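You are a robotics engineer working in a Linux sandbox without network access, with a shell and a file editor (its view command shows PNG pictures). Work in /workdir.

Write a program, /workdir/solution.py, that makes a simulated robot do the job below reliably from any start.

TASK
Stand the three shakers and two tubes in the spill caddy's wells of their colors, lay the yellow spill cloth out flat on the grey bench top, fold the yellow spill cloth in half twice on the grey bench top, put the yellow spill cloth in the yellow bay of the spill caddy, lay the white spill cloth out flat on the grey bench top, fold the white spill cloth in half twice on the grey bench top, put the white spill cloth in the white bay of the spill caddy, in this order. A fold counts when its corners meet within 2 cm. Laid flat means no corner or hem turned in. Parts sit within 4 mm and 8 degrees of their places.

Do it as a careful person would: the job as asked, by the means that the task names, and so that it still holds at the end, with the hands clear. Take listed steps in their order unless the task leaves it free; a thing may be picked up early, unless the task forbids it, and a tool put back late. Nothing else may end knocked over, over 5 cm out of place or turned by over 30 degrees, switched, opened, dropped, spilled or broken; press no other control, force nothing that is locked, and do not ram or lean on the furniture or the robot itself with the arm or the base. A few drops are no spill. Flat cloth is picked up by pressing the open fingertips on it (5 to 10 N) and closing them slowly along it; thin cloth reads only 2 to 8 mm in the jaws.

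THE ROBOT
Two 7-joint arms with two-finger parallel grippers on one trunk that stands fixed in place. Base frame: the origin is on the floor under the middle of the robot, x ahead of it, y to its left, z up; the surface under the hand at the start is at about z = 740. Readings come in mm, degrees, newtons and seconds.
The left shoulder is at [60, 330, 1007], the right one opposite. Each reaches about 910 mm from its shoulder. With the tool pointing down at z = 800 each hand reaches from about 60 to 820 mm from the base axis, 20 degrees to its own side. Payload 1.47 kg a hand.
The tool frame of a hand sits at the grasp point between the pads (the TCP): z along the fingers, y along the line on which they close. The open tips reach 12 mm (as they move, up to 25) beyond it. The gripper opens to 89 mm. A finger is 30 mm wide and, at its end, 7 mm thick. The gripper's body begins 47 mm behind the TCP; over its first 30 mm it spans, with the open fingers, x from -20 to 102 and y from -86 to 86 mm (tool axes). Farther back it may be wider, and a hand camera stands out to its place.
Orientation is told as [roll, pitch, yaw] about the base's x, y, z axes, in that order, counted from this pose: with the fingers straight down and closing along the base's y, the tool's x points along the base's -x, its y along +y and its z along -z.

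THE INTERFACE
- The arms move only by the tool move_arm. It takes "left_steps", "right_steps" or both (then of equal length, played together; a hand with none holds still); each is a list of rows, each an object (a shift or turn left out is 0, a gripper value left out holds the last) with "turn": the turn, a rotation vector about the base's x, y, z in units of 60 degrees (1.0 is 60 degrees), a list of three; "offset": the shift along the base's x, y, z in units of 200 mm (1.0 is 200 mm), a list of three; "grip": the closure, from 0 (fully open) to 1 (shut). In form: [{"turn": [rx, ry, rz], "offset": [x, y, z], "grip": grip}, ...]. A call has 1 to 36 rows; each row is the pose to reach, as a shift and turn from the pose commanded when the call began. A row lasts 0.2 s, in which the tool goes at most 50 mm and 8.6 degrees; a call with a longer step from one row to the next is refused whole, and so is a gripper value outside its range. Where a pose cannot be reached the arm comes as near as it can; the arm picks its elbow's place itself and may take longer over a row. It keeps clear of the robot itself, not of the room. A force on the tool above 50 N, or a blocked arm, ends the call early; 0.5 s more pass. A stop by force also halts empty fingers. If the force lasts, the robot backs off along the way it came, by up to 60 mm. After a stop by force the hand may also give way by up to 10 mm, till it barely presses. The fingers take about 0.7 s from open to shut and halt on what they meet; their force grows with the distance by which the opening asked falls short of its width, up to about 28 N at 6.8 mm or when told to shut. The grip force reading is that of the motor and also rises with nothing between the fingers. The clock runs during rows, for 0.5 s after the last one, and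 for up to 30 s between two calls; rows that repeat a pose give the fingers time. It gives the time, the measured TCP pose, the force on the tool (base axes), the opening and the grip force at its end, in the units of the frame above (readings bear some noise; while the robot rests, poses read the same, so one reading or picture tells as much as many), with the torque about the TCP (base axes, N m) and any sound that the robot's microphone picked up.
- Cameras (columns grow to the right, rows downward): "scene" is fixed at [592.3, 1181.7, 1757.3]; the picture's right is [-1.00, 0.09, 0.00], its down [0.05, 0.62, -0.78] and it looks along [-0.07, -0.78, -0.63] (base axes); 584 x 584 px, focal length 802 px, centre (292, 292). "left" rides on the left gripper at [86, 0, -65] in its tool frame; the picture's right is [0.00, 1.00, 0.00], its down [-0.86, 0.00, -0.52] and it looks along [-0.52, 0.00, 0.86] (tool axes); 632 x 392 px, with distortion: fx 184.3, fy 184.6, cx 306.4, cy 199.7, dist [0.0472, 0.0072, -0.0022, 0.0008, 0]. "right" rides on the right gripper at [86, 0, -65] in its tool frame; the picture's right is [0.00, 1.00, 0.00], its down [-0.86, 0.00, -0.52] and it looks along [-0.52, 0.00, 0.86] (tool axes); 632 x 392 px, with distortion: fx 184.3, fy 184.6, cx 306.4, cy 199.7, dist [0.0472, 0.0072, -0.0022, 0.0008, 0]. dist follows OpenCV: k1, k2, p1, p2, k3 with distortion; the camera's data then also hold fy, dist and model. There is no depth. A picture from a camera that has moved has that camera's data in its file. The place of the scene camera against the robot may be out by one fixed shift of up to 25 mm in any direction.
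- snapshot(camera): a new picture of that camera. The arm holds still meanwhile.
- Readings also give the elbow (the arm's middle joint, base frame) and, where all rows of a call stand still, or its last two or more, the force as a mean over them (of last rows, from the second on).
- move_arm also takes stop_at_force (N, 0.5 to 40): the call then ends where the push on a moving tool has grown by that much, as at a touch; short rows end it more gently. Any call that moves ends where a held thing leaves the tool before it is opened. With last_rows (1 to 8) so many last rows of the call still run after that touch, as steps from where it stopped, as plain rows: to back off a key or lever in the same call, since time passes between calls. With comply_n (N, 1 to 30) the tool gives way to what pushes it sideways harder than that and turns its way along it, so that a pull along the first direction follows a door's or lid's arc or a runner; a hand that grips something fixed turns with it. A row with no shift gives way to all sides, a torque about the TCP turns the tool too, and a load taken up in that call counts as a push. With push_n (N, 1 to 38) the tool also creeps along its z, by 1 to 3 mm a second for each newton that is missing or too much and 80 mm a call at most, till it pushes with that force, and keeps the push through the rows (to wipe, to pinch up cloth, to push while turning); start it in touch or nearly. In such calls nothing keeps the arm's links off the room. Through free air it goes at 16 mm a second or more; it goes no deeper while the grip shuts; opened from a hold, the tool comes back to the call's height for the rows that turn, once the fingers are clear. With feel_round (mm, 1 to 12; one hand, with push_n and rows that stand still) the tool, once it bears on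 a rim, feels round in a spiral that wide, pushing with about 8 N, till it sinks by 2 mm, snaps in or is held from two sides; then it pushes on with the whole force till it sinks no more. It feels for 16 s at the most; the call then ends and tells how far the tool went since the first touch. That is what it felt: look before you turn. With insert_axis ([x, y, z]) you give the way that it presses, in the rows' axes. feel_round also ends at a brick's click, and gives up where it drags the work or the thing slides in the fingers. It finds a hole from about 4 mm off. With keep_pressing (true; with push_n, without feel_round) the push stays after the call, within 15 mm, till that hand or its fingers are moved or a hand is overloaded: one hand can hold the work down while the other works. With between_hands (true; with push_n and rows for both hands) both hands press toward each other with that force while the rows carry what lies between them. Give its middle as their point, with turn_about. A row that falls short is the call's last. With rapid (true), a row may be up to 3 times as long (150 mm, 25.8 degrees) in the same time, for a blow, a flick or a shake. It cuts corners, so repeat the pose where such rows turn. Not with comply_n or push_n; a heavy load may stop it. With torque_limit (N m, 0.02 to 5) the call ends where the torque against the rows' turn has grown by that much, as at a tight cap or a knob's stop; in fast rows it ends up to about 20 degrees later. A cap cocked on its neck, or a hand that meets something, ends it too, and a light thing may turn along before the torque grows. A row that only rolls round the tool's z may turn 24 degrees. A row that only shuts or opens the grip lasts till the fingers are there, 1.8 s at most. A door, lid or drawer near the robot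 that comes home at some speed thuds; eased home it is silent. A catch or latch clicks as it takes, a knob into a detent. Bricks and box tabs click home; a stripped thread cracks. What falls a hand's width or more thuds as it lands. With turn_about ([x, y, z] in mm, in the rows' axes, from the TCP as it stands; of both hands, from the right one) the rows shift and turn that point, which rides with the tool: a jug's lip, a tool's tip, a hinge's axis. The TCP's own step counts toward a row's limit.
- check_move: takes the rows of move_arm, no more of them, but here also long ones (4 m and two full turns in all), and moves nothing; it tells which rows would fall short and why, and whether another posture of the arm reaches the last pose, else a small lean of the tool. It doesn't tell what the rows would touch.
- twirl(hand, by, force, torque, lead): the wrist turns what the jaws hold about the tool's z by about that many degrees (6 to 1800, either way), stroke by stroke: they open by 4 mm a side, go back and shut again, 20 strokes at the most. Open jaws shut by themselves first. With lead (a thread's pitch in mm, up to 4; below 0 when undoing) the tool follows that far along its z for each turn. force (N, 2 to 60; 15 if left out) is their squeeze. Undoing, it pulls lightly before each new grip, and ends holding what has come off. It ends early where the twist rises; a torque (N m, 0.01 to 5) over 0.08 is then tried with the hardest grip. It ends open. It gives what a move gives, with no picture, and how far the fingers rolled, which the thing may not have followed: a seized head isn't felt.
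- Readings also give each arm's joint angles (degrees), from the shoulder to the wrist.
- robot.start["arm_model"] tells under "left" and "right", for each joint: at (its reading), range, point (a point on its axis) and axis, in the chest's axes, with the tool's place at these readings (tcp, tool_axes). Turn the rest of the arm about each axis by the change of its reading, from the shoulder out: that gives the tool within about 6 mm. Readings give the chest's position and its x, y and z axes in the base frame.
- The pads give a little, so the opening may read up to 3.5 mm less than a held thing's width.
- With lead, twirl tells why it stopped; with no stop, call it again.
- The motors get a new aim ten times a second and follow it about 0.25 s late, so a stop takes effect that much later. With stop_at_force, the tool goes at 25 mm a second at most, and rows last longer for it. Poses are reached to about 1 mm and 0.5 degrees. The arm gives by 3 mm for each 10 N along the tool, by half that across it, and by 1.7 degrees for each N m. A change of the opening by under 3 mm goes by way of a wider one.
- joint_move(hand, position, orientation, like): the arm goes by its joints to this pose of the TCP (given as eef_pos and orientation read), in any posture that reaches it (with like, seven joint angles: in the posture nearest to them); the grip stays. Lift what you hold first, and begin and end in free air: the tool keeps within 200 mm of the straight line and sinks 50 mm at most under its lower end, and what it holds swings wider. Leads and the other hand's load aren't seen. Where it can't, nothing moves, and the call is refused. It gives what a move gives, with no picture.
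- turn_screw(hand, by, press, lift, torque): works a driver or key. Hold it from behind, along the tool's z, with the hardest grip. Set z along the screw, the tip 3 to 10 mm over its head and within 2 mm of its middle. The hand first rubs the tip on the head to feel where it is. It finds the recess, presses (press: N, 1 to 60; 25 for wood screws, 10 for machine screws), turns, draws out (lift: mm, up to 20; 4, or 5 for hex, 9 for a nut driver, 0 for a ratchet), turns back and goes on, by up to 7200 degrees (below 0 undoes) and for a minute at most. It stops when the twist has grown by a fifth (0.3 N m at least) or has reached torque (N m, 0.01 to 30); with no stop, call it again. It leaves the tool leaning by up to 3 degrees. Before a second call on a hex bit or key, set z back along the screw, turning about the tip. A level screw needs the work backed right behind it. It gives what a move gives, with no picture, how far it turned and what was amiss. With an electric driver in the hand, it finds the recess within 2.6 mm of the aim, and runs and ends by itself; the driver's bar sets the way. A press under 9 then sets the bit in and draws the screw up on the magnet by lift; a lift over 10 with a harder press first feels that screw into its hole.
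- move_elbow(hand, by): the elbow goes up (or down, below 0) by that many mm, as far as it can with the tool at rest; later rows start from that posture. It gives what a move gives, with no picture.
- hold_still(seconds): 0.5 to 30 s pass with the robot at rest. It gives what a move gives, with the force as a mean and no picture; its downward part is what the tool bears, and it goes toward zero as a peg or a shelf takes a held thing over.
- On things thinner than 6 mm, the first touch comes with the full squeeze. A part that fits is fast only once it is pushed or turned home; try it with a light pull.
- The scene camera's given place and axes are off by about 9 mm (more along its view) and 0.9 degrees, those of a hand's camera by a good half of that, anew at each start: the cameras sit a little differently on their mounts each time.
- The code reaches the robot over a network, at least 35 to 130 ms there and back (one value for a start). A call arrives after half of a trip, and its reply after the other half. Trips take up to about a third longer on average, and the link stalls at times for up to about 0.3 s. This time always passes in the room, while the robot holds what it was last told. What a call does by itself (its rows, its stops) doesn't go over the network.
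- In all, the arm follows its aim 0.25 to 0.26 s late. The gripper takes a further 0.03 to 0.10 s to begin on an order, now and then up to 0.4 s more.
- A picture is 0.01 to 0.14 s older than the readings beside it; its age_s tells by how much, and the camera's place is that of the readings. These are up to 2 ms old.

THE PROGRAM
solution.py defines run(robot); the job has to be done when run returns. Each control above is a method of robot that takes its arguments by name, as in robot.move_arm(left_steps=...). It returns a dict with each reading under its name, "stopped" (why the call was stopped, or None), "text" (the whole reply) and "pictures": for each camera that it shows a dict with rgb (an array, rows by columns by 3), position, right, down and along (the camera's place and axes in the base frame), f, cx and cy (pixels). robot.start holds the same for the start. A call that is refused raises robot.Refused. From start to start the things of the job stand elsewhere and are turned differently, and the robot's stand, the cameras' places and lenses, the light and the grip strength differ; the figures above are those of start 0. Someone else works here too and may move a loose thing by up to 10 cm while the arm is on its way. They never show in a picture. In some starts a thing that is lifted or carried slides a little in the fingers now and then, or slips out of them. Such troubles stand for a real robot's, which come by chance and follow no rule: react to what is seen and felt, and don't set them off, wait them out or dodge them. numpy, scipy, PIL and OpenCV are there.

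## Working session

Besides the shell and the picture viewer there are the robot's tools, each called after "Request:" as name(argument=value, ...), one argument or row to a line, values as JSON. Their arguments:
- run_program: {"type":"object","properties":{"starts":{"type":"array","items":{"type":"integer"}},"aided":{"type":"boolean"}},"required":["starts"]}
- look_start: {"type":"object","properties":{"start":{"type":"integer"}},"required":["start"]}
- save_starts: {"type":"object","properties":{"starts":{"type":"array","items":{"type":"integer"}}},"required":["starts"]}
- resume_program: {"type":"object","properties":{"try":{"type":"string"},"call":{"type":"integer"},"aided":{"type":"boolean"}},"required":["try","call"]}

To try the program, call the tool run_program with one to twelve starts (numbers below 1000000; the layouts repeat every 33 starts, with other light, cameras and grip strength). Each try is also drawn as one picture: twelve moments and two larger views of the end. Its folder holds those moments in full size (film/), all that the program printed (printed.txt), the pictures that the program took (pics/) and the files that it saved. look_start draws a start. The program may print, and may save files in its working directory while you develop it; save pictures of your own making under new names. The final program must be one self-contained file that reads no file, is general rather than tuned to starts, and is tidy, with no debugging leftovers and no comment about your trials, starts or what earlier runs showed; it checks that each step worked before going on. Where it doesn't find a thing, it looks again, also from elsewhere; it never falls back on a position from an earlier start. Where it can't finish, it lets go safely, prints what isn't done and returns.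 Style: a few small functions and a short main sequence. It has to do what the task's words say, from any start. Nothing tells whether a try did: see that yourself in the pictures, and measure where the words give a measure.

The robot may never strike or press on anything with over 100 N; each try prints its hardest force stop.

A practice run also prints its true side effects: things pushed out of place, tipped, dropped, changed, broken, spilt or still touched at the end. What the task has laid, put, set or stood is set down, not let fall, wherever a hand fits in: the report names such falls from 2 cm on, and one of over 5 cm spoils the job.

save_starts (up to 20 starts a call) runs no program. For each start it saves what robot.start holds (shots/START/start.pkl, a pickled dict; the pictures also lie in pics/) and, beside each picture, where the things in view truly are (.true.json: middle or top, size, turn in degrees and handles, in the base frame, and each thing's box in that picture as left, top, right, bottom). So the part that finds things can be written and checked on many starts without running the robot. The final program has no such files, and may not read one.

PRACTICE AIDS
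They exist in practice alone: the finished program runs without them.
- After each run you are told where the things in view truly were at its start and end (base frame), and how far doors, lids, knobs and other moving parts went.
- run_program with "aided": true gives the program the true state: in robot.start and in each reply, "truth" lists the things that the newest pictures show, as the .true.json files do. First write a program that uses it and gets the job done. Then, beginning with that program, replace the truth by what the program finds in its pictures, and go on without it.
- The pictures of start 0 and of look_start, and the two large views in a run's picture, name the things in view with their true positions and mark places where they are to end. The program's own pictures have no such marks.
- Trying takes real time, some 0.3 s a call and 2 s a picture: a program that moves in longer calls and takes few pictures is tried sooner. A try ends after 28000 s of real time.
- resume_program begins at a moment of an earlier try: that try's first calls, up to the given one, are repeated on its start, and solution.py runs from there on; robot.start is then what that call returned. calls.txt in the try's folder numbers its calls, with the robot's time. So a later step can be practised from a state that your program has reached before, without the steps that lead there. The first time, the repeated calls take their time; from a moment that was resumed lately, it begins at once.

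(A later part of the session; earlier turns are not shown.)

View /workdir/dev/view/a.png

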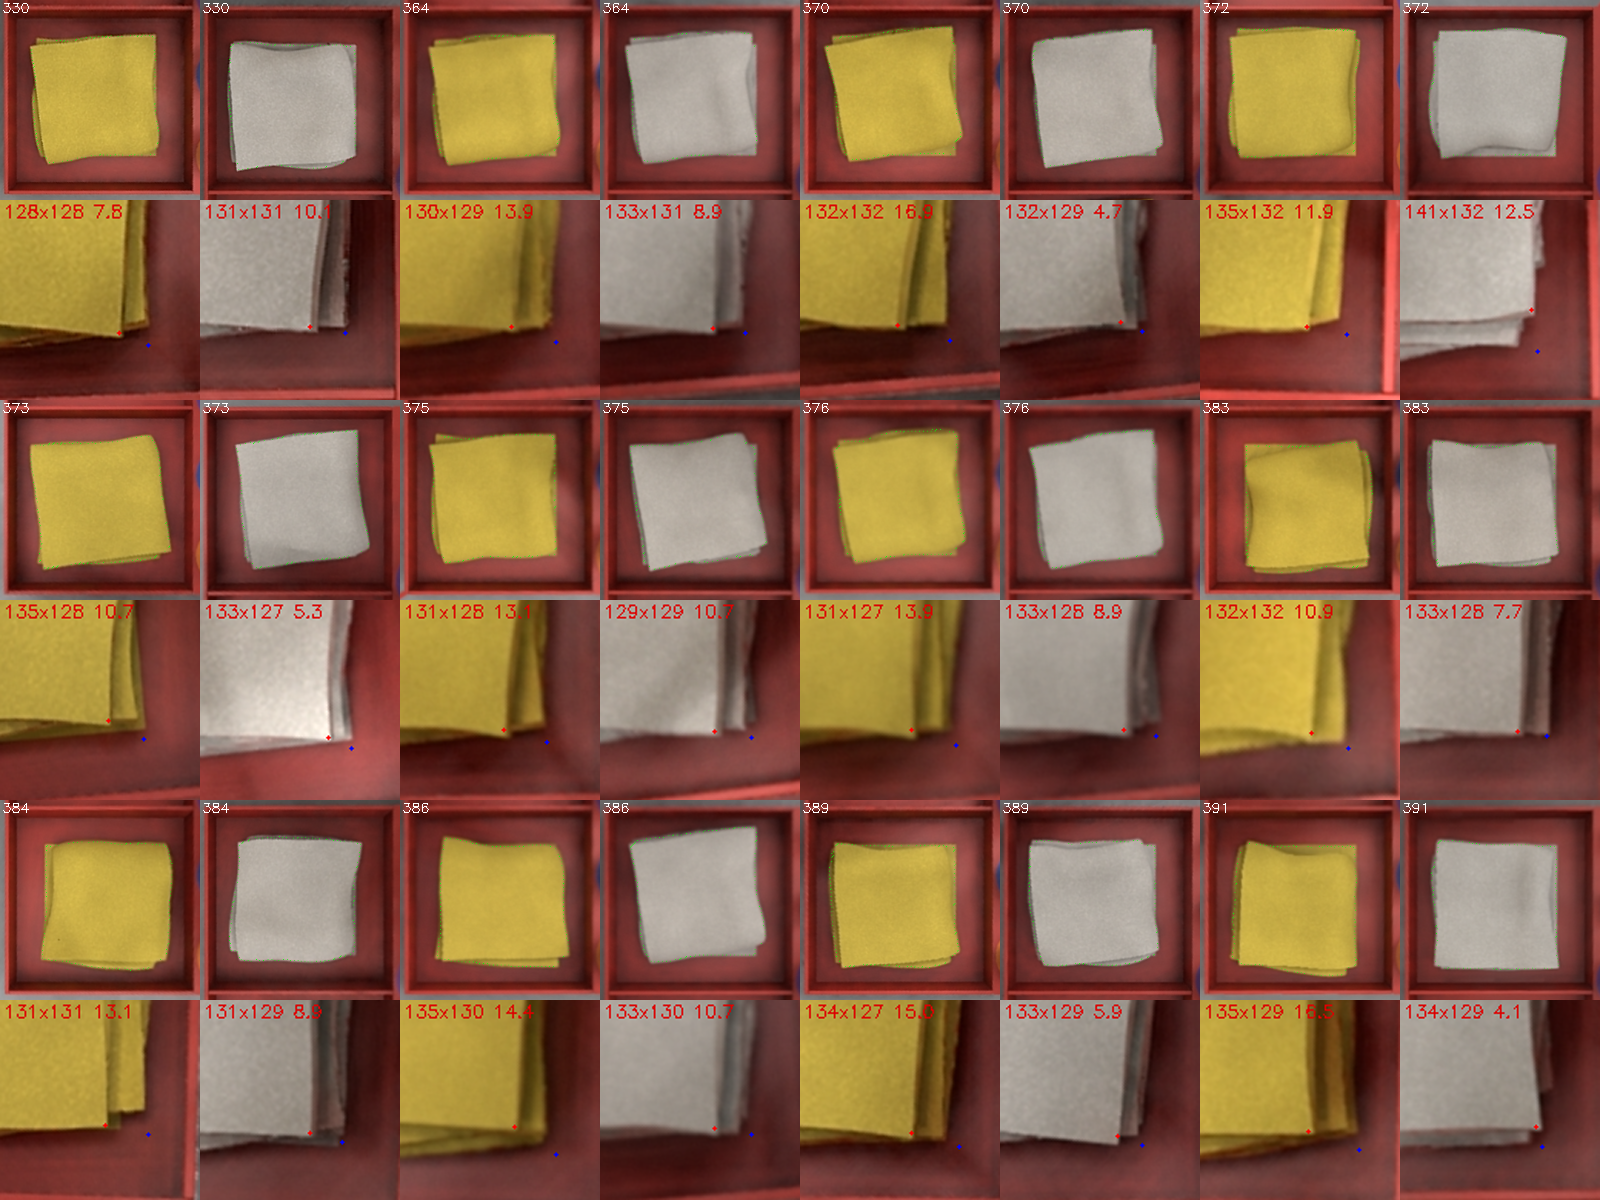

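```bash
cd /workdir && cat dev/parts/10_core.py dev/parts/20_view.py
```

```text
"""Stock the spill caddy: stand the bottles in their wells, then flatten, fold and stow both cloths.

A hand pose is [x, y, z, turn, lean_x, lean_y] in mm and degrees: `turn` is the compass direction of
the hand's camera side, and `lean` is the way and angle by which the fingers point off straight down.
"""
import collections
import contextlib
import itertools
import math

import cv2
import numpy as np
from scipy import ndimage, optimize
from scipy.spatial.transform import Rotation

LEFT, RIGHT = "left", "right"
HANDS = (LEFT, RIGHT)
SIDE = {LEFT: 1.0, RIGHT: -1.0}
BENCH = 740.0
TIP = 24.5                  # the nearly shut fingertips reach this far beyond the TCP
FULL_OPEN = 88.6
TRAVEL = 990.0              # TCP height at which a hand, or a bottle in it, clears everything
TIME_LIMIT = 4500.0         # seconds after which no step is tried again


class Trouble(Exception):
    """A step did not work out."""


# ---------------------------------------------------------------- geometry

def unit(v):
    return np.asarray(v, float) / max(np.linalg.norm(v), 1e-9)


def perp(v):
    return np.array([-v[1], v[0]])


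def heading(v):
    return math.degrees(math.atan2(v[1], v[0]))


def towards(degrees):
    return np.array([math.cos(math.radians(degrees)), math.sin(math.radians(degrees))])


def wrap(degrees):
    return (degrees + 180.0) % 360.0 - 180.0


def gap(a, b):
    return float(np.linalg.norm(np.asarray(a)[:2] - np.asarray(b)[:2]))


def pose(xy, z, turn, lean=(0.0, 0.0)):
    return np.array([xy[0], xy[1], z, turn, lean[0], lean[1]], float)


def raised(p, dz):
    return p + [0, 0, dz, 0, 0, 0]


def at_height(p, z):
    return raised(p, z - p[2])


def tool_axes(p):
    c, s = towards(p[3])
    lean = Rotation.from_rotvec([p[5], -p[4], 0.0], degrees=True).as_matrix()
    return lean @ np.array([[c, s, 0.0], [s, -c, 0.0], [0.0, 0.0, -1.0]])


def drawn_back(p, distance):
    return p - [*(distance * tool_axes(p)[:, 2]), 0, 0, 0]


def tips_at(xy, height, turn, lean=(0.0, 0.0)):
    """The hand pose that has the middle between its fingertips at that height over the bench."""
    return drawn_back(pose(xy, BENCH + 1 + height, turn, lean), TIP)


# ---------------------------------------------------------------- the arms

UPPER_ARM, FOREARM, WRIST_OFFSET, WRIST_TO_TCP = 297.7, 351.2, 76.0, 247.0
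FOREARM_KINK = math.radians(12.8)


def shoulder(hand):
    return np.array([60.0, 330.0 * SIDE[hand], 1007.0])


def bearing(hand, xy):
    return heading(np.asarray(xy)[:2] - shoulder(hand)[:2])


def wrist_turn(hand, xy, direction):
    """The value of `turn` for that direction which lies within the wrist's range at xy."""
    return bearing(hand, xy) + wrap(direction - bearing(hand, xy))


def slack(hand, p):
    """How far (roughly in mm) a pose is from the arm's limits with the elbow up; below 0 is out of reach."""
    axes = tool_axes(p)
    z, radial = axes[:, 2], np.zeros(3)
    for _ in range(3):
        span = p[:3] - WRIST_TO_TCP * z - WRIST_OFFSET * radial - shoulder(hand)
        length, along, level = np.linalg.norm(span), unit(span), unit([*perp(span), 0.0])
        cosine = (FOREARM ** 2 + length ** 2 - UPPER_ARM ** 2) / (2 * FOREARM * length)
        droop = math.acos(np.clip(cosine, -1, 1)) + FOREARM_KINK
        under = math.cos(droop) * np.cross(level, along) - math.sin(droop) * along
        twist = math.atan(z @ level / (z @ under + math.copysign(0.1, z @ under)))
        radial = unit(np.cross(z, math.cos(twist) * level - math.sin(twist) * under))
    roll = math.degrees(math.atan2(np.cross(axes[:, 0], radial) @ z, axes[:, 0] @ radial))
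    nominal = p[3] - bearing(hand, p)
    roll = nominal + wrap(roll - nominal)
    return min(UPPER_ARM + FOREARM - 3 - length, length - 165, 2 * (163 - abs(roll)), 3 * (68 - abs(math.degrees(twist))))


def way_slack(hand, poses):
    """The least slack along straight moves through the poses."""
    halves = [(a + b) / 2 for a, b in zip(poses, poses[1:])]
    return min(slack(hand, p) for p in [*poses, *halves])


def within_reach(hand, p):
    """The pose, brought in toward the shoulder if it is too far out."""
    while slack(hand, p) < 0 and gap(p, shoulder(hand)) > 550:
        p = p - [*(10 * towards(bearing(hand, p))), 0, 0, 0, 0]
    return p


def closure(opening):
    return float(np.clip(1 - opening / FULL_OPEN, 0, 1))


class Rig:
    """The robot, with its latest readings and the corrections found for its hand cameras."""

    def __init__(self, robot):
        self.robot = robot
        self.pose, self.aim = {}, {}
        self.mount = {hand: np.zeros(6) for hand in HANDS}
        self.balance = {hand: np.ones(3) for hand in HANDS}
        self.sweep_shifts = itertools.cycle([(0, 0), (-50, 60), (-20, -70)])
        self.note(robot.start, dict.fromkeys(HANDS))

    def note(self, reply, aims):
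        """Takes in a reply; `aims` gives the poses that were commanded, or None where the robot chose its own."""
        self.reply = reply
        for hand in HANDS:
            axes = Rotation.from_euler("xyz", reply[hand + "_orientation"], degrees=True).as_matrix() * [-1, 1, -1]
            lean = unit(axes[:2, 2]) * math.degrees(math.acos(np.clip(-axes[2, 2], -1, 1)))
            upright = tool_axes(pose((0, 0), 0, 0, lean)).T @ axes[:, 0]
            place = reply[hand + "_eef_pos"]
            rough = bearing(hand, place) + SIDE[hand] * reply[hand + "_joint angles"][6]
            self.pose[hand] = np.array([*place, rough + wrap(-heading(upright) - rough), *lean])
        for hand, aim in aims.items():
            kept = aim is not None and not reply.get("stopped") and np.linalg.norm(aim - self.pose[hand]) < 6
            self.aim[hand] = 0.8 * aim + 0.2 * self.pose[hand] if kept else self.pose[hand].copy()

    def has_time(self):
        return self.reply["t"] < TIME_LIMIT

    def opening(self, hand):
        return self.reply[hand + "_opening"]

    def force(self, hand):
        return np.array(self.reply[hand + "_contact_force"])

    def moment(self, hand):
        return np.array(self.reply[hand + "_moment"])

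    def play(self, paths, openings, **options):
        """One call of the robot: a row for each pose of the paths ({hand: poses}), with those openings."""
        steps = {}
        for hand, path in paths.items():
            start, back = self.aim[hand], tool_axes(self.aim[hand]).T
            steps[hand + "_steps"] = [
                {"offset": ((p - start)[:3] / 200).tolist(),
                 "turn": (Rotation.from_matrix(tool_axes(p) @ back).as_rotvec(degrees=True) / 60).tolist(),
                 **({} if opening is None else {"grip": closure(opening)})} for p, opening in zip(path, openings)]
        self.note(self.robot.move_arm(**steps, **options),
                  {hand: None if "push_n" in options else path[-1] for hand, path in paths.items()})

    def move(self, ways, step=42.0, opening=None, settle=0, **options):
        """Moves hands together along straight legs ({hand: pose or poses}); tells whether they arrived."""
        ways = {hand: np.vstack([self.aim[hand], way]) for hand, way in ways.items()}
        legs = np.stack([np.diff(way, axis=0) for way in ways.values()])
        counts = np.maximum(np.linalg.norm(legs[..., :3], axis=2) / step, np.linalg.norm(legs[..., 3:], axis=2) / 7.5)
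        marks = np.r_[0, np.cumsum(np.maximum(np.ceil(counts.max(axis=0)), 1))]
        ticks = np.arange(1, marks[-1] + 1 + settle)
        paths = {hand: np.stack([np.interp(ticks, marks, way[:, k]) for k in range(6)], 1) for hand, way in ways.items()}
        done = 0
        while done < len(ticks):
            swing = np.max([abs(path[done:, 3] - self.pose[hand][3]) for hand, path in paths.items()], axis=0)
            end = done + max(1, min(36, int(np.sum(np.maximum.accumulate(swing) < (75 if swing.max() > 95 else 96)))))
            self.play({hand: path[done:end] for hand, path in paths.items()}, itertools.repeat(opening), **options)
            if self.reply["stopped"] or any(np.linalg.norm(self.pose[hand] - path[end - 1]) > 22 for hand, path in paths.items()):
                return False
            for hand in ways:
                self.centre_elbow(hand)
            done = end
        return True

    def centre_elbow(self, hand):
        """Brings a raised arm's elbow back over the line from its shoulder to its wrist, away from the walls."""
        p, joints = self.pose[hand], self.reply[hand + "_joint angles"]
        direction = bearing(hand, p[:3] - WRIST_TO_TCP * tool_axes(p)[:, 2])
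        aside = (self.reply[hand + "_elbow"] - shoulder(hand))[:2] @ perp(towards(direction))
        with contextlib.suppress(self.robot.Refused):
            if p[2] > TRAVEL - 45 and gap(p, (400, 0)) < 400 and abs(joints[2]) > 65 and self.opening(hand) > 45:
                upright = [-SIDE[hand] * direction, 10, 0, joints[3], 0, joints[5], joints[6]]
                self.note(self.robot.joint_move(hand=hand, position=p[:3].tolist(), like=[float(angle) for angle in upright],
                                                orientation=self.reply[hand + "_orientation"]), {hand: self.aim[hand]})
            elif p[2] > BENCH + 130 and abs(aside) > 65:
                self.note(self.robot.move_elbow(hand=hand, by=150), {hand: self.aim[hand]})

    def fingers(self, hands, openings, stance=lambda opening: 0.0, **options):
        """Takes the jaws through those openings; `stance` tells how the hands' poses change with the opening."""
        ahead = [*openings[1:], openings[-1]]
        self.play({hand: [self.aim[hand] + stance(opening) - stance(self.opening(hand)) for opening in ahead] for hand in hands},
                  openings, **options)

    def look(self, hand):
        picture = self.robot.snapshot(camera=hand)["pictures"][hand]
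        return View(picture, self.mount[hand], self.balance[hand], self.pose[hand], self.opening(hand))


# ---------------------------------------------------------------- pictures

CAMERA_IN_TOOL = np.array([86.0, 0.0, -65.0])


class Grid:
    """A level raster over the bench: the first index runs along x, the second along y."""

    def __init__(self, low, high, step):
        self.low, self.step = np.array(low[:2], float), step
        counts = np.round((np.array(high[:2]) - self.low) / step).astype(int) + 1
        self.xy = self.low + step * np.stack(np.indices(counts), -1)

    @classmethod
    def around(cls, centre, reach, step):
        return cls(np.array(centre[:2]) - reach, np.array(centre[:2]) + reach, step)

    def at(self, z):
        return np.dstack([self.xy, np.full(self.xy.shape[:2], float(z))])

    def place(self, index):
        return self.low + self.step * np.asarray(index, float)

    def peak(self, score):
        """Place and height of the highest point of a score map, finer than the raster."""
        index = np.array(np.unravel_index(np.argmax(score), score.shape))
        fine = index.astype(float)
        for axis, d in enumerate(np.eye(2, dtype=int)):
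            if 0 < index[axis] < score.shape[axis] - 1:
                a, b, c = (score[tuple(index + k * d)] for k in (-1, 0, 1))
                fine[axis] += 0.5 * (a - c) / min(a - 2 * b + c, -1e-9)
        return self.place(fine), float(score.max())


BENCH_GRID = Grid((150, -950), (1100, 750), 4.0)


def box_corners(x, y, z):
    return np.array(list(itertools.product(x, y, z)), float)


class View:
    """One picture of a hand camera; `mount` and `balance` are that camera's corrections."""

    def __init__(self, picture, mount, balance, hand_pose, opening):
        self.picture, self.mount, self.balance = picture, mount, balance
        self.rgb = np.asarray(picture["rgb"], np.float32)
        self.clear = np.zeros(self.rgb.shape[:2], np.uint8)
        self.clear[2:-2, 2:-2] = 1
        half, parts = opening / 2, [box_corners((-40, 46), (-75, 75), (-62, -42))]
        for side in (-1, 1):
            parts.append(box_corners((-21, 21), (side * (half - 7), side * (half + 19)), (-25, 22 if half > 40 else 31)))
            parts.append(box_corners((-24, 24), (side * (half - 7), side * (half + 44)), (-60, -14)))
        for part in parts:
            outline = self.pixels(hand_pose[:3] + part @ tool_axes(hand_pose).T, np.zeros(6))
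            cv2.fillConvexPoly(self.clear, cv2.convexHull(outline.astype(np.int32)), 0)

    def frame(self, mount=None):
        mount = self.mount if mount is None else mount
        axes = np.stack([self.picture[k] for k in ("right", "down", "along")], 1)
        return self.picture["position"] + axes @ mount[:3], axes @ Rotation.from_rotvec(mount[3:], degrees=True).as_matrix()

    @property
    def place(self):
        return self.frame()[0]

    def pixels(self, points, mount=None):
        place, axes = self.frame(mount)
        local = (points - place) @ axes
        depth = np.maximum(local[..., 2], 1e-3)
        x, y = np.clip(local[..., 0] / depth, -2.5, 2.5), np.clip(local[..., 1] / depth, -2.5, 2.5)
        k1, k2, p1, p2, k3 = self.picture.get("dist", np.zeros(5))
        r2 = x * x + y * y
        radial = 1 + r2 * (k1 + r2 * (k2 + r2 * k3))
        u = x * radial + 2 * p1 * x * y + p2 * (r2 + 2 * x * x)
        v = y * radial + p1 * (r2 + 2 * y * y) + 2 * p2 * x * y
        f = self.picture["f"]
        return np.stack([f * u + self.picture["cx"], self.picture.get("fy", f) * v + self.picture["cy"]], -1)

    def sample(self, points):
        """Colours at a 2-D array of points, balanced so that the bench is grey, and which points are in sight."""
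        uv = self.pixels(points).astype(np.float32)
        rgb = cv2.remap(self.rgb, uv, None, cv2.INTER_CUBIC, borderMode=cv2.BORDER_REPLICATE)
        return (np.clip(rgb, 1, 255) * self.balance).astype(np.float32), cv2.remap(self.clear, uv, None, cv2.INTER_NEAREST) > 0

    def steepness(self, points):
        """Cosine of the angle between the line of sight and straight down."""
        rays = self.place - points
        return rays[..., 2] / np.linalg.norm(rays, axis=-1)


def hue_and_saturation(rgb):
    hsv = cv2.cvtColor(rgb, cv2.COLOR_RGB2HSV)
    return hsv[..., 0], hsv[..., 1]


HUES = {"red": (3, 13, 0.38), "orange": (27, 11, 0.45), "yellow": (50, 13, 0.33),
        "green": (125, 35, 0.28), "blue": (220, 20, 0.30), "purple": (280, 28, 0.26)}


def coloured(rgb, colour):
    hue, saturation = hue_and_saturation(rgb)
    if colour == "black":
        value = rgb.max(-1)
        surroundings = cv2.morphologyEx(value, cv2.MORPH_CLOSE, np.ones((25, 25), np.uint8))
        usual = np.median(value[value > 0.5 * np.percentile(value, 90)])
        return (value < 0.68 * np.minimum(surroundings, 1.12 * usual)) & (saturation < 0.3)
    middle, spread, least = HUES[colour]
    return (abs(wrap(hue - middle)) < spread) & (saturation > least) & (rgb.max(-1) > 25)


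def warmth(rgb):
    """Log ratio of red to blue: zero on the bench, whatever the shade, and above it on white cloth."""
    return np.log(rgb[..., 0] / rgb[..., 2])


def mosaic(views, grid, z, feature):
    """Mean of a feature over the views, each counting by how steeply it looks; and where any of them sees."""
    points = grid.at(z)
    total, weights = 0.0, 0.0
    for view in views:
        rgb, seen = view.sample(points)
        weight = seen * np.maximum(view.steepness(points) - 0.35, 0) ** 4
        total, weights = total + weight * feature(rgb), weights + weight
    return (total / np.maximum(weights, 1e-12)).astype(np.float32), weights > 0


def biggest_blob(mask):
    labels, count = ndimage.label(mask)
    return labels == 1 + np.argmax(np.bincount(labels.ravel(), minlength=2)[1:]) if count else mask


def edge_match(view, centre, feature, shape, search):
    """Slides an outline over the level of `centre`, to where the feature steps up most on entering it.

    shape(offsets) gives the signed distance from the outline and which parts of it count.
    Returns the place and the height of the step, which is zero if the outline is out of sight.
    """
    size, step = 36.0, 0.75
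    distance, used = shape(Grid.around((0, 0), size, step).xy)
    kernel = (-distance * np.exp(-distance ** 2 / 4.5) * used).astype(np.float32)
    grid = Grid.around(centre, size + step * round(search / step), step)
    rgb, seen = view.sample(grid.at(centre[2]))
    total = abs(kernel).sum()
    score = cv2.matchTemplate(feature(rgb).astype(np.float32), kernel * 2 / total, cv2.TM_CCORR)
    hidden = cv2.matchTemplate((~seen).astype(np.float32), abs(kernel) / total, cv2.TM_CCORR)
    inner = Grid(grid.low + size, grid.xy[-1, -1] - size, step)
    place, strength = inner.peak(score * (hidden < 0.02))
    inside = abs(place - centre[:2]).max() < step * (round(search / step) - 0.6)
    return np.array([*place, centre[2]]), strength * inside


def camera_over(xy, height, turn, lean):
    """The hand pose that puts its camera at that height above xy."""
    p = pose((0, 0), 0, turn, lean * towards(turn))
    p[:3] = np.array([xy[0], xy[1], height]) - tool_axes(p) @ CAMERA_IN_TOOL
    return p
```

```bash
cd /workdir && cat dev/parts/30_find.py dev/parts/40_room.py
```

```text
# ---------------------------------------------------------------- finding the bench, the caddy and the bottles

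RIM, FLOOR = BENCH + 32.0, BENCH + 4.0
CADDY_HALF = np.array([124.0, 182.0])
LABEL_HALF = 60.0
BAYS = {"yellow": (-30.0, -90.0), "white": (-30.0, 90.0)}
BOTTLES = {                 # radius, height, place of its well in the caddy
    "green": (12.0, 80.0, (92.0, 146.0)),
    "black": (16.0, 80.0, (92.0, 82.0)),
    "purple": (21.0, 95.0, (92.0, 12.0)),
    "blue": (21.0, 95.0, (92.0, -65.5)),
    "orange": (21.0, 95.0, (92.0, -143.5)),
}
RING_WIDTH = 8.0            # a well's coloured ring ends this far outside its bottle


def balance_colours(view):
    """Sets the camera's colour balance so that the bench under it comes out grey."""
    rgb, seen = view.sample(Grid.around(view.place, 200, 4.0).at(BENCH))
    logs = np.log(rgb[seen])
    tints = logs - logs.mean(axis=1, keepdims=True)
    tints = tints[np.linalg.norm(tints - np.median(tints, axis=0), axis=1) < 0.13]
    cool = tints[:, 0] - tints[:, 2]
    view.balance *= np.exp(-np.median(tints[cool < np.percentile(cool, 25) + 0.03], axis=0))


def looks_like_bench(rgb):
    """Which cells of BENCH_GRID are as grey and as bright as the middle of the bench."""
    smooth = cv2.GaussianBlur(rgb, (0, 0), 1.0)
    grey = (abs(warmth(smooth)) < 0.06) & (hue_and_saturation(smooth)[1] < 0.08)
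    middle = (abs(BENCH_GRID.xy - [500, 0]) < [200, 280]).all(-1)
    shade = smooth[..., 1] / np.median(smooth[middle][:, 1])
    return grey & (shade > 0.55) & (shade < 1.18)


def find_bench(views):
    """The lowest and the highest corner of the grey bench top."""
    grey, seen = mosaic(views, BENCH_GRID, BENCH, looks_like_bench)
    top = biggest_blob(ndimage.binary_opening((grey > 0.5) & seen, iterations=3))
    spans = [np.flatnonzero(top.sum(axis=1 - axis) > 25) for axis in (0, 1)]
    if not all(map(len, spans)):
        raise Trouble("the bench top is not in sight")
    return BENCH_GRID.place([s[0] for s in spans]), BENCH_GRID.place([s[-1] for s in spans])


def on_caddy(caddy, local, z):
    """A point given in the caddy's own axes; a caddy is [x, y, turn]."""
    u = towards(caddy[2])
    return np.array([*(caddy[:2] + local[0] * u + local[1] * perp(u)), z])


def in_caddy_axes(caddy, xy):
    u = towards(caddy[2])
    return (xy - caddy[:2]) @ np.stack([u, perp(u)], 1)


def beyond_caddy(caddy, xy):
    """Distance of points from the caddy's outline, below zero inside."""
    over = abs(in_caddy_axes(caddy, xy)) - CADDY_HALF
    return np.linalg.norm(np.maximum(over, 0), axis=-1) + np.minimum(over.max(axis=-1), 0)


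def spot_caddy(views, known=None):
    """The caddy's rough place, from the pattern of its red parts; None if it is not in sight.

    Bottles hide what tells its two long sides apart, so a `known` caddy is sought only at turns near its last one.
    """
    red, seen = mosaic(views, BENCH_GRID, RIM - 12, lambda rgb: coloured(rgb, "red"))
    signed, offsets = (2 * red - 1) * seen, Grid.around((0, 0), 240, BENCH_GRID.step).xy
    found = []
    for turn in np.arange(0, 360, 3) if known is None else known[2] + np.arange(-60, 61, 3):
        caddy = np.array([0.0, 0.0, turn])
        outside = beyond_caddy(caddy, offsets)
        pattern = np.where(outside < 0, 1.0, -1.0 * (outside < 24))
        for bay in BAYS.values():
            pattern[abs(in_caddy_axes(caddy, offsets) - bay).max(-1) < LABEL_HALF] = -1
        score = cv2.filter2D(signed, -1, (pattern / abs(pattern).sum()).astype(np.float32), borderType=cv2.BORDER_CONSTANT)
        place, fit = BENCH_GRID.peak(score)
        found.append((fit, *place, turn))
    return np.array(max(found)[1:]) if max(found)[0] > 0.35 else None


def caddy_marks(view, caddy, search):
    """Well rings and label corners in the picture, each as (point in the caddy's axes, pixel)."""
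    def not_red(rgb):
        return (rgb[..., 1:].max(-1) - 0.45 * rgb[..., 0]) / np.median(rgb[..., 0])

    def ring(radius):
        return lambda xy: (np.linalg.norm(xy, axis=-1) - radius, 1.0)

    def corner(signs):
        def shape(xy):
            out = in_caddy_axes(np.array([0, 0, caddy[2]]), xy) * signs
            return out.max(-1), out.min(-1) > -28
        return shape

    marks = [((*well, RIM), ring(radius + RING_WIDTH), 0.07) for radius, _, well in BOTTLES.values()]
    marks += [((*(bay + LABEL_HALF * signs), FLOOR), corner(signs), 0.25)
              for bay in BAYS.values() for signs in np.array(list(itertools.product((-1, 1), repeat=2)))]
    found = []
    for local, shape, least in marks:
        point = on_caddy(caddy, local, local[2])
        if view.steepness(point) > 0.62:
            point, strength = edge_match(view, point, not_red, shape, search)
            if strength > least:
                found.append((local, view.pixels(point)))
    return found


def fit_caddy(views, caddy, calibrate=False):
    """The caddy's exact place from its marks, or None; `calibrate` also corrects the camera's mount."""
    mount = views[0].mount
    for search in (15, 6):
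        marks = [(view, *mark) for view in views for mark in caddy_marks(view, caddy, search)]
        if len(marks) < (12 if calibrate else 3):
            return None

        def misfit(x):
            errors = [view.pixels(on_caddy(x, local, local[2]), x[3:] if calibrate else None) - pixel for view, local, pixel in marks]
            return np.r_[np.ravel(errors), 0.25 * x[3:] / [4, 4, 4, 0.5, 0.5, 0.5] if calibrate else []]

        x = np.r_[caddy, mount] if calibrate else caddy
        for scale in (3.0, 0.4):
            x = optimize.least_squares(misfit, x, loss="cauchy", f_scale=scale).x
        caddy = x[:3]
        if calibrate:
            mount[:] = x[3:]
    agreeing = np.linalg.norm(misfit(x)[:2 * len(marks)].reshape(-1, 2), axis=1) < 1.3
    fit_caddy.debug = (len(marks), agreeing.sum(), np.median(abs(misfit(x))), marks)  #DEV
    return caddy if agreeing.sum() >= max(3, 0.55 * len(marks)) else None


def spot_cap(views, colour, top, grid, allowed=True):
    """Where a cap of that colour best fills its disc at that height and ends on its far side; and how well."""
    radius, points = BOTTLES[colour][0], grid.at(top)
    offsets = np.linalg.norm(Grid.around((0, 0), grid.step * round((radius + 4) / grid.step), grid.step).xy, axis=-1)
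    disc = (offsets < radius - 1.5).astype(np.float32)
    total, weights = 0.0, 0.0
    for view in views:
        rgb, seen = view.sample(points)
        mask = (coloured(rgb, colour) & seen).astype(np.float32)
        away = np.arctan2(grid.xy[..., 1] - view.place[1], grid.xy[..., 0] - view.place[0])
        index, beyond = np.indices(mask.shape, np.float32), 0.0
        for turn in np.radians([-100, -50, 0, 50, 100]):
            shifted = index + (radius + 6) / grid.step * np.stack([np.cos(away + turn), np.sin(away + turn)])
            beyond = beyond + ndimage.map_coordinates(mask, shifted, order=1) / 5
        weight = ndimage.binary_erosion(seen, disc) * np.maximum(view.steepness(points) - 0.4, 0) ** 2
        total, weights = total + weight * (cv2.filter2D(mask, -1, disc / disc.sum()) ** 2 - 0.65 * beyond), weights + weight
    return grid.peak(ndimage.gaussian_filter(total / (weights + 0.004) * allowed, 0.7))


def pale(rgb):
    grey = hue_and_saturation(rgb)[1] < 0.2
    return grey & (rgb[..., 1] > 1.1 * np.median(rgb[grey][:, 1])) if grey.any() else grey


def spot_fallen(views, colour, grid, allowed=True):
    """Where a bottle best seems to lie, as [x, y, direction from its foot to its cap]; and how well."""
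    radius, height, _ = BOTTLES[colour]
    cap = mosaic(views, grid, BENCH + radius, lambda rgb: coloured(rgb, colour))[0]
    body = mosaic(views, grid, BENCH + radius, lambda rgb: coloured(rgb, colour) | pale(rgb))[0]
    offsets, found = Grid.around((0, 0), 72, grid.step).xy, []

    def contrast(feature, outside, counted):
        inner, outer = outside < -1.5, (outside > 3) & (outside < 11) & counted
        return cv2.filter2D(feature, -1, (inner / inner.sum() - outer / outer.sum()).astype(np.float32))

    for turn in np.arange(0, 360, 2 * grid.step):
        along, across = offsets @ towards(turn), abs(offsets @ perp(towards(turn))) - radius
        score = contrast(cap, np.maximum(abs(along - height / 2 + 7) - 7, across), along > height / 2 - 14)
        score = score + contrast(body, np.maximum(abs(along) - height / 2, across), True)
        place, fit = grid.peak(score / 2 * allowed)
        found.append((fit, *place, turn))
    return np.array(max(found)[1:]), max(found)[0]


def measure_cap(view, colour, top, near):
    """The exact middle of a cap within reach of `near`, or None."""
    rough, fit = spot_cap([view], colour, top, Grid.around(near, 150, 2.0))
    if fit < 0.5:
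        return None
    radius, away = BOTTLES[colour][0], rough - view.place[:2]
    own = np.median(view.sample(Grid.around(rough, radius / 2, 1.0).at(top))[0], axis=(0, 1))
    key = -own if colour == "black" else own - own.mean()

    def far_rim(xy):
        r = np.linalg.norm(xy, axis=-1)
        return r - radius, (xy @ unit(away) > -0.3 * r) | (np.linalg.norm(away) < radius)

    point, strength = edge_match(view, np.array([*rough, top]), lambda rgb: rgb @ key / (key @ key), far_rim, 10)
    return point[:2] if strength > 0.12 else rough if fit > 0.75 else None
# ---------------------------------------------------------------- keeping track of the room

PARKED = {hand: pose((400, 450 * SIDE[hand]), 1030, 0) for hand in HANDS}
SURVEY = [
    {LEFT: pose((430, 380), 1070, 0, (14, 0)), RIGHT: pose((480, -330), 1080, 0, (18, 0))},
    {LEFT: pose((620, 230), 1070, 0, (40, 0)), RIGHT: pose((620, -150), 1070, 0, (40, 0))},
    {LEFT: pose((400, 260), 1070, 0, (14, 0)), RIGHT: pose((430, -30), 1070, 0, (14, 0))},
]


def other(hand):
    return LEFT if hand == RIGHT else RIGHT


def hand_boxes(opening):
    """Lowest and highest corners of boxes that hold the hand, in the tool's axes."""
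    half = opening / 2
    return np.array([[(-16, -half - 12, -15), (16, half + 12, TIP)],
                     [(-20, -half - 42, -47), (20, half + 42, -15)],
                     [(-25, -80, -80), (105, 80, -47)],
                     [(-70, -55, -300), (105, 55, -77)]], float)


def hand_distance(p, opening, points):
    """The least distance of a hand in that pose from the points."""
    boxes, local = hand_boxes(opening), ((points - p[:3]) @ tool_axes(p))[:, None]
    return np.linalg.norm(np.maximum(np.maximum(boxes[:, 0] - local, local - boxes[:, 1]), 0), axis=-1).min()


def hand_points(p, opening):
    """Points all over a hand in that pose."""
    return p[:3] + np.vstack([box_corners(*np.linspace(*box, 5).T) for box in hand_boxes(opening)]) @ tool_axes(p).T


class Room:
    """Where the bench, the caddy and the bottles were last seen."""

    def __init__(self):
        self.low = self.high = self.caddy = self.bare = self.zone = self.strip = self.free_end = None
        self.cloths = {}
        self.chance = np.random.default_rng(0)
        self.bottles = {}           # colour: [x, y] if standing, [x, y, direction] if fallen, None if not known
        self.seated = set()
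        self.misses = []            # (colour, place) of sightings that a close look did not bear out

    def well(self, colour):
        return on_caddy(self.caddy, BOTTLES[colour][2], RIM)[:2]

    def inside(self, xy):
        """Distance of points from the edge of the bench, below zero outside."""
        return np.minimum(xy - self.low, self.high - xy).min(axis=-1)

    def obstacles(self, without):
        cells = Grid((-120, -178), (120, 178), 178 / 15).xy.reshape(-1, 2)
        in_bay = np.any([(abs(cells - bay) < 86).all(-1) for bay in BAYS.values()], axis=0)
        points = [on_caddy(self.caddy, cell, RIM) for cell in cells[~in_bay]]
        for colour, (radius, height, _) in BOTTLES.items():
            xy = self.well(colour) if colour in self.seated else self.bottles.get(colour)
            if xy is not None and colour != without:
                points += [[*(xy[:2] + radius * towards(a)), z] for a in range(0, 360, 30) for z in np.linspace(BENCH, FLOOR + height, 7)]
        return np.array(points)

    def clearance(self, p, opening, obstacles):
        """The least distance of the hand from the obstacles and from the walls behind and right of the bench."""
        points = hand_points(p, opening)
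        return min(hand_distance(p, opening, obstacles), self.high[0] - points[:, 0].max() - 10, points[:, 1].min() - self.low[1] - 10)


def rise(rig):
    """Brings low hands straight up, and inward as far as their reach asks."""
    for hand in HANDS:
        if rig.pose[hand][2] < TRAVEL - 50:
            up = within_reach(hand, at_height(rig.pose[hand], TRAVEL - 40))
            rig.move({hand: [at_height(rig.pose[hand], max(rig.pose[hand][2], 890)), up]})


def travel(rig, hand, goal, **options):
    """Takes one hand to a pose in free air, with the other one out of its way."""
    idle = rig.aim[other(hand)]
    if gap(idle, PARKED[other(hand)]) > 20:
        rig.move({other(hand): [at_height(idle, max(idle[2], 890)), PARKED[other(hand)]]})
    return rig.move({hand: goal}, settle=2, **options)


def look_at(rig, hand, xy, height, turn=0.0, opening=FULL_OPEN):
    """A picture from as nearly above xy as the hand reaches; `turn` counts from the arm's own direction."""
    direction = bearing(hand, xy)
    choices = (camera_over(xy - back * towards(direction), height, direction + turn * share, lean)
               for back in range(0, 400, 25) for share in (1, 0.6) for lean in (14, 24, 34, 44))
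    travel(rig, hand, next((p for p in choices if slack(hand, p) > 8), PARKED[hand]), opening=opening)
    return rig.look(hand)


def sweep(rig):
    """Pictures of the whole bench from both hands, each time from somewhat different places."""
    rise(rig)
    views, shift = [], next(rig.sweep_shifts)
    for stop in SURVEY:
        rig.move({hand: p + [*shift, 0, 0, 0, 0] for hand, p in stop.items()}, opening=FULL_OPEN, settle=2)
        views += [rig.look(hand) for hand in HANDS]
    return views


def first_survey(rig, room):
    """Finds the bench and the caddy, and corrects the right camera's mount on the caddy's marks."""
    views = sweep(rig)
    for view in views[-2:]:
        balance_colours(view)
    room.low, room.high = find_bench(views)
    for _ in range(3):
        rough = spot_caddy(views)
        if rough is not None:
            spot = on_caddy(rough, (50, 0), RIM)[:2]
            close = [look_at(rig, RIGHT, spot, height, turn) for height, turn in ((1040, -100), (1020, 0), (1040, 100))]
            room.caddy = fit_caddy([view for view in views[1::2] + close], rough, calibrate=True)
            if room.caddy is not None:
                return note_things(room, views + close)
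        views = sweep(rig)
    raise Trouble("the spill caddy was not found")


def note_things(room, views):
    room.bare = mosaic(views, BENCH_GRID, BENCH, looks_like_bench)[0] > 0.5
    for colour in BAYS:
        mask = cloth_mask(views, room, colour, BENCH_GRID)[0]
        if mask.any():
            room.cloths[colour] = BENCH_GRID.xy[mask].mean(axis=0)
    for colour in BOTTLES.keys() - room.seated:
        allowed = (room.inside(BENCH_GRID.xy) > 25) & (BENCH_GRID.xy[..., 0] > room.low[0] + 60 * (colour == "black"))
        for place in [place for name, place in room.misses if name == colour]:
            allowed = allowed * np.where(np.linalg.norm(BENCH_GRID.xy - place[:2], axis=-1) < 25, 0.6, 1.0)
        place, fit = spot_cap(views, colour, BENCH + BOTTLES[colour][1], BENCH_GRID, allowed)
        if fit < 0.42:
            lying, lying_fit = spot_fallen(views, colour, BENCH_GRID, allowed)
            place, fit = (lying, lying_fit) if lying_fit > fit + 0.28 else (place, fit)
        room.bottles[colour] = place if fit > 0.15 else None


def survey(rig, room):
    views = sweep(rig)
    rough = spot_caddy(views, room.caddy)
    if rough is not None and np.linalg.norm(rough - room.caddy) > 12:
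        print("NOTE caddy seen at", rough, room.caddy)  #DEV
        find_caddy(rig, room, rough[:2], FULL_OPEN)
    note_things(room, views)


def caddy_in_place(room, view):
    """Whether the picture shows the caddy where it was; small shifts are taken over."""
    exact = fit_caddy([view], room.caddy)
    if exact is not None:
        room.caddy = exact
        return True
    marks = caddy_marks(view, room.caddy, 5)
    return any(gap(view.pixels(on_caddy(room.caddy, local, local[2])), pixel) < 1.5 for local, pixel in marks)


def find_caddy(rig, room, spot, opening=None):
    """Looks for the caddy from above that spot, with whatever the right hand holds."""
    for height, turn in ((1080, 0), (1110, 70), (1110, -70)):
        view = look_at(rig, RIGHT, spot, height, turn, opening)
        rough = spot_caddy([view], room.caddy)
        if rough is not None:
            exact = fit_caddy([view], rough)
            room.caddy = rough if exact is None else exact
            spot = room.caddy[:2]
            if exact is not None:
                return
```

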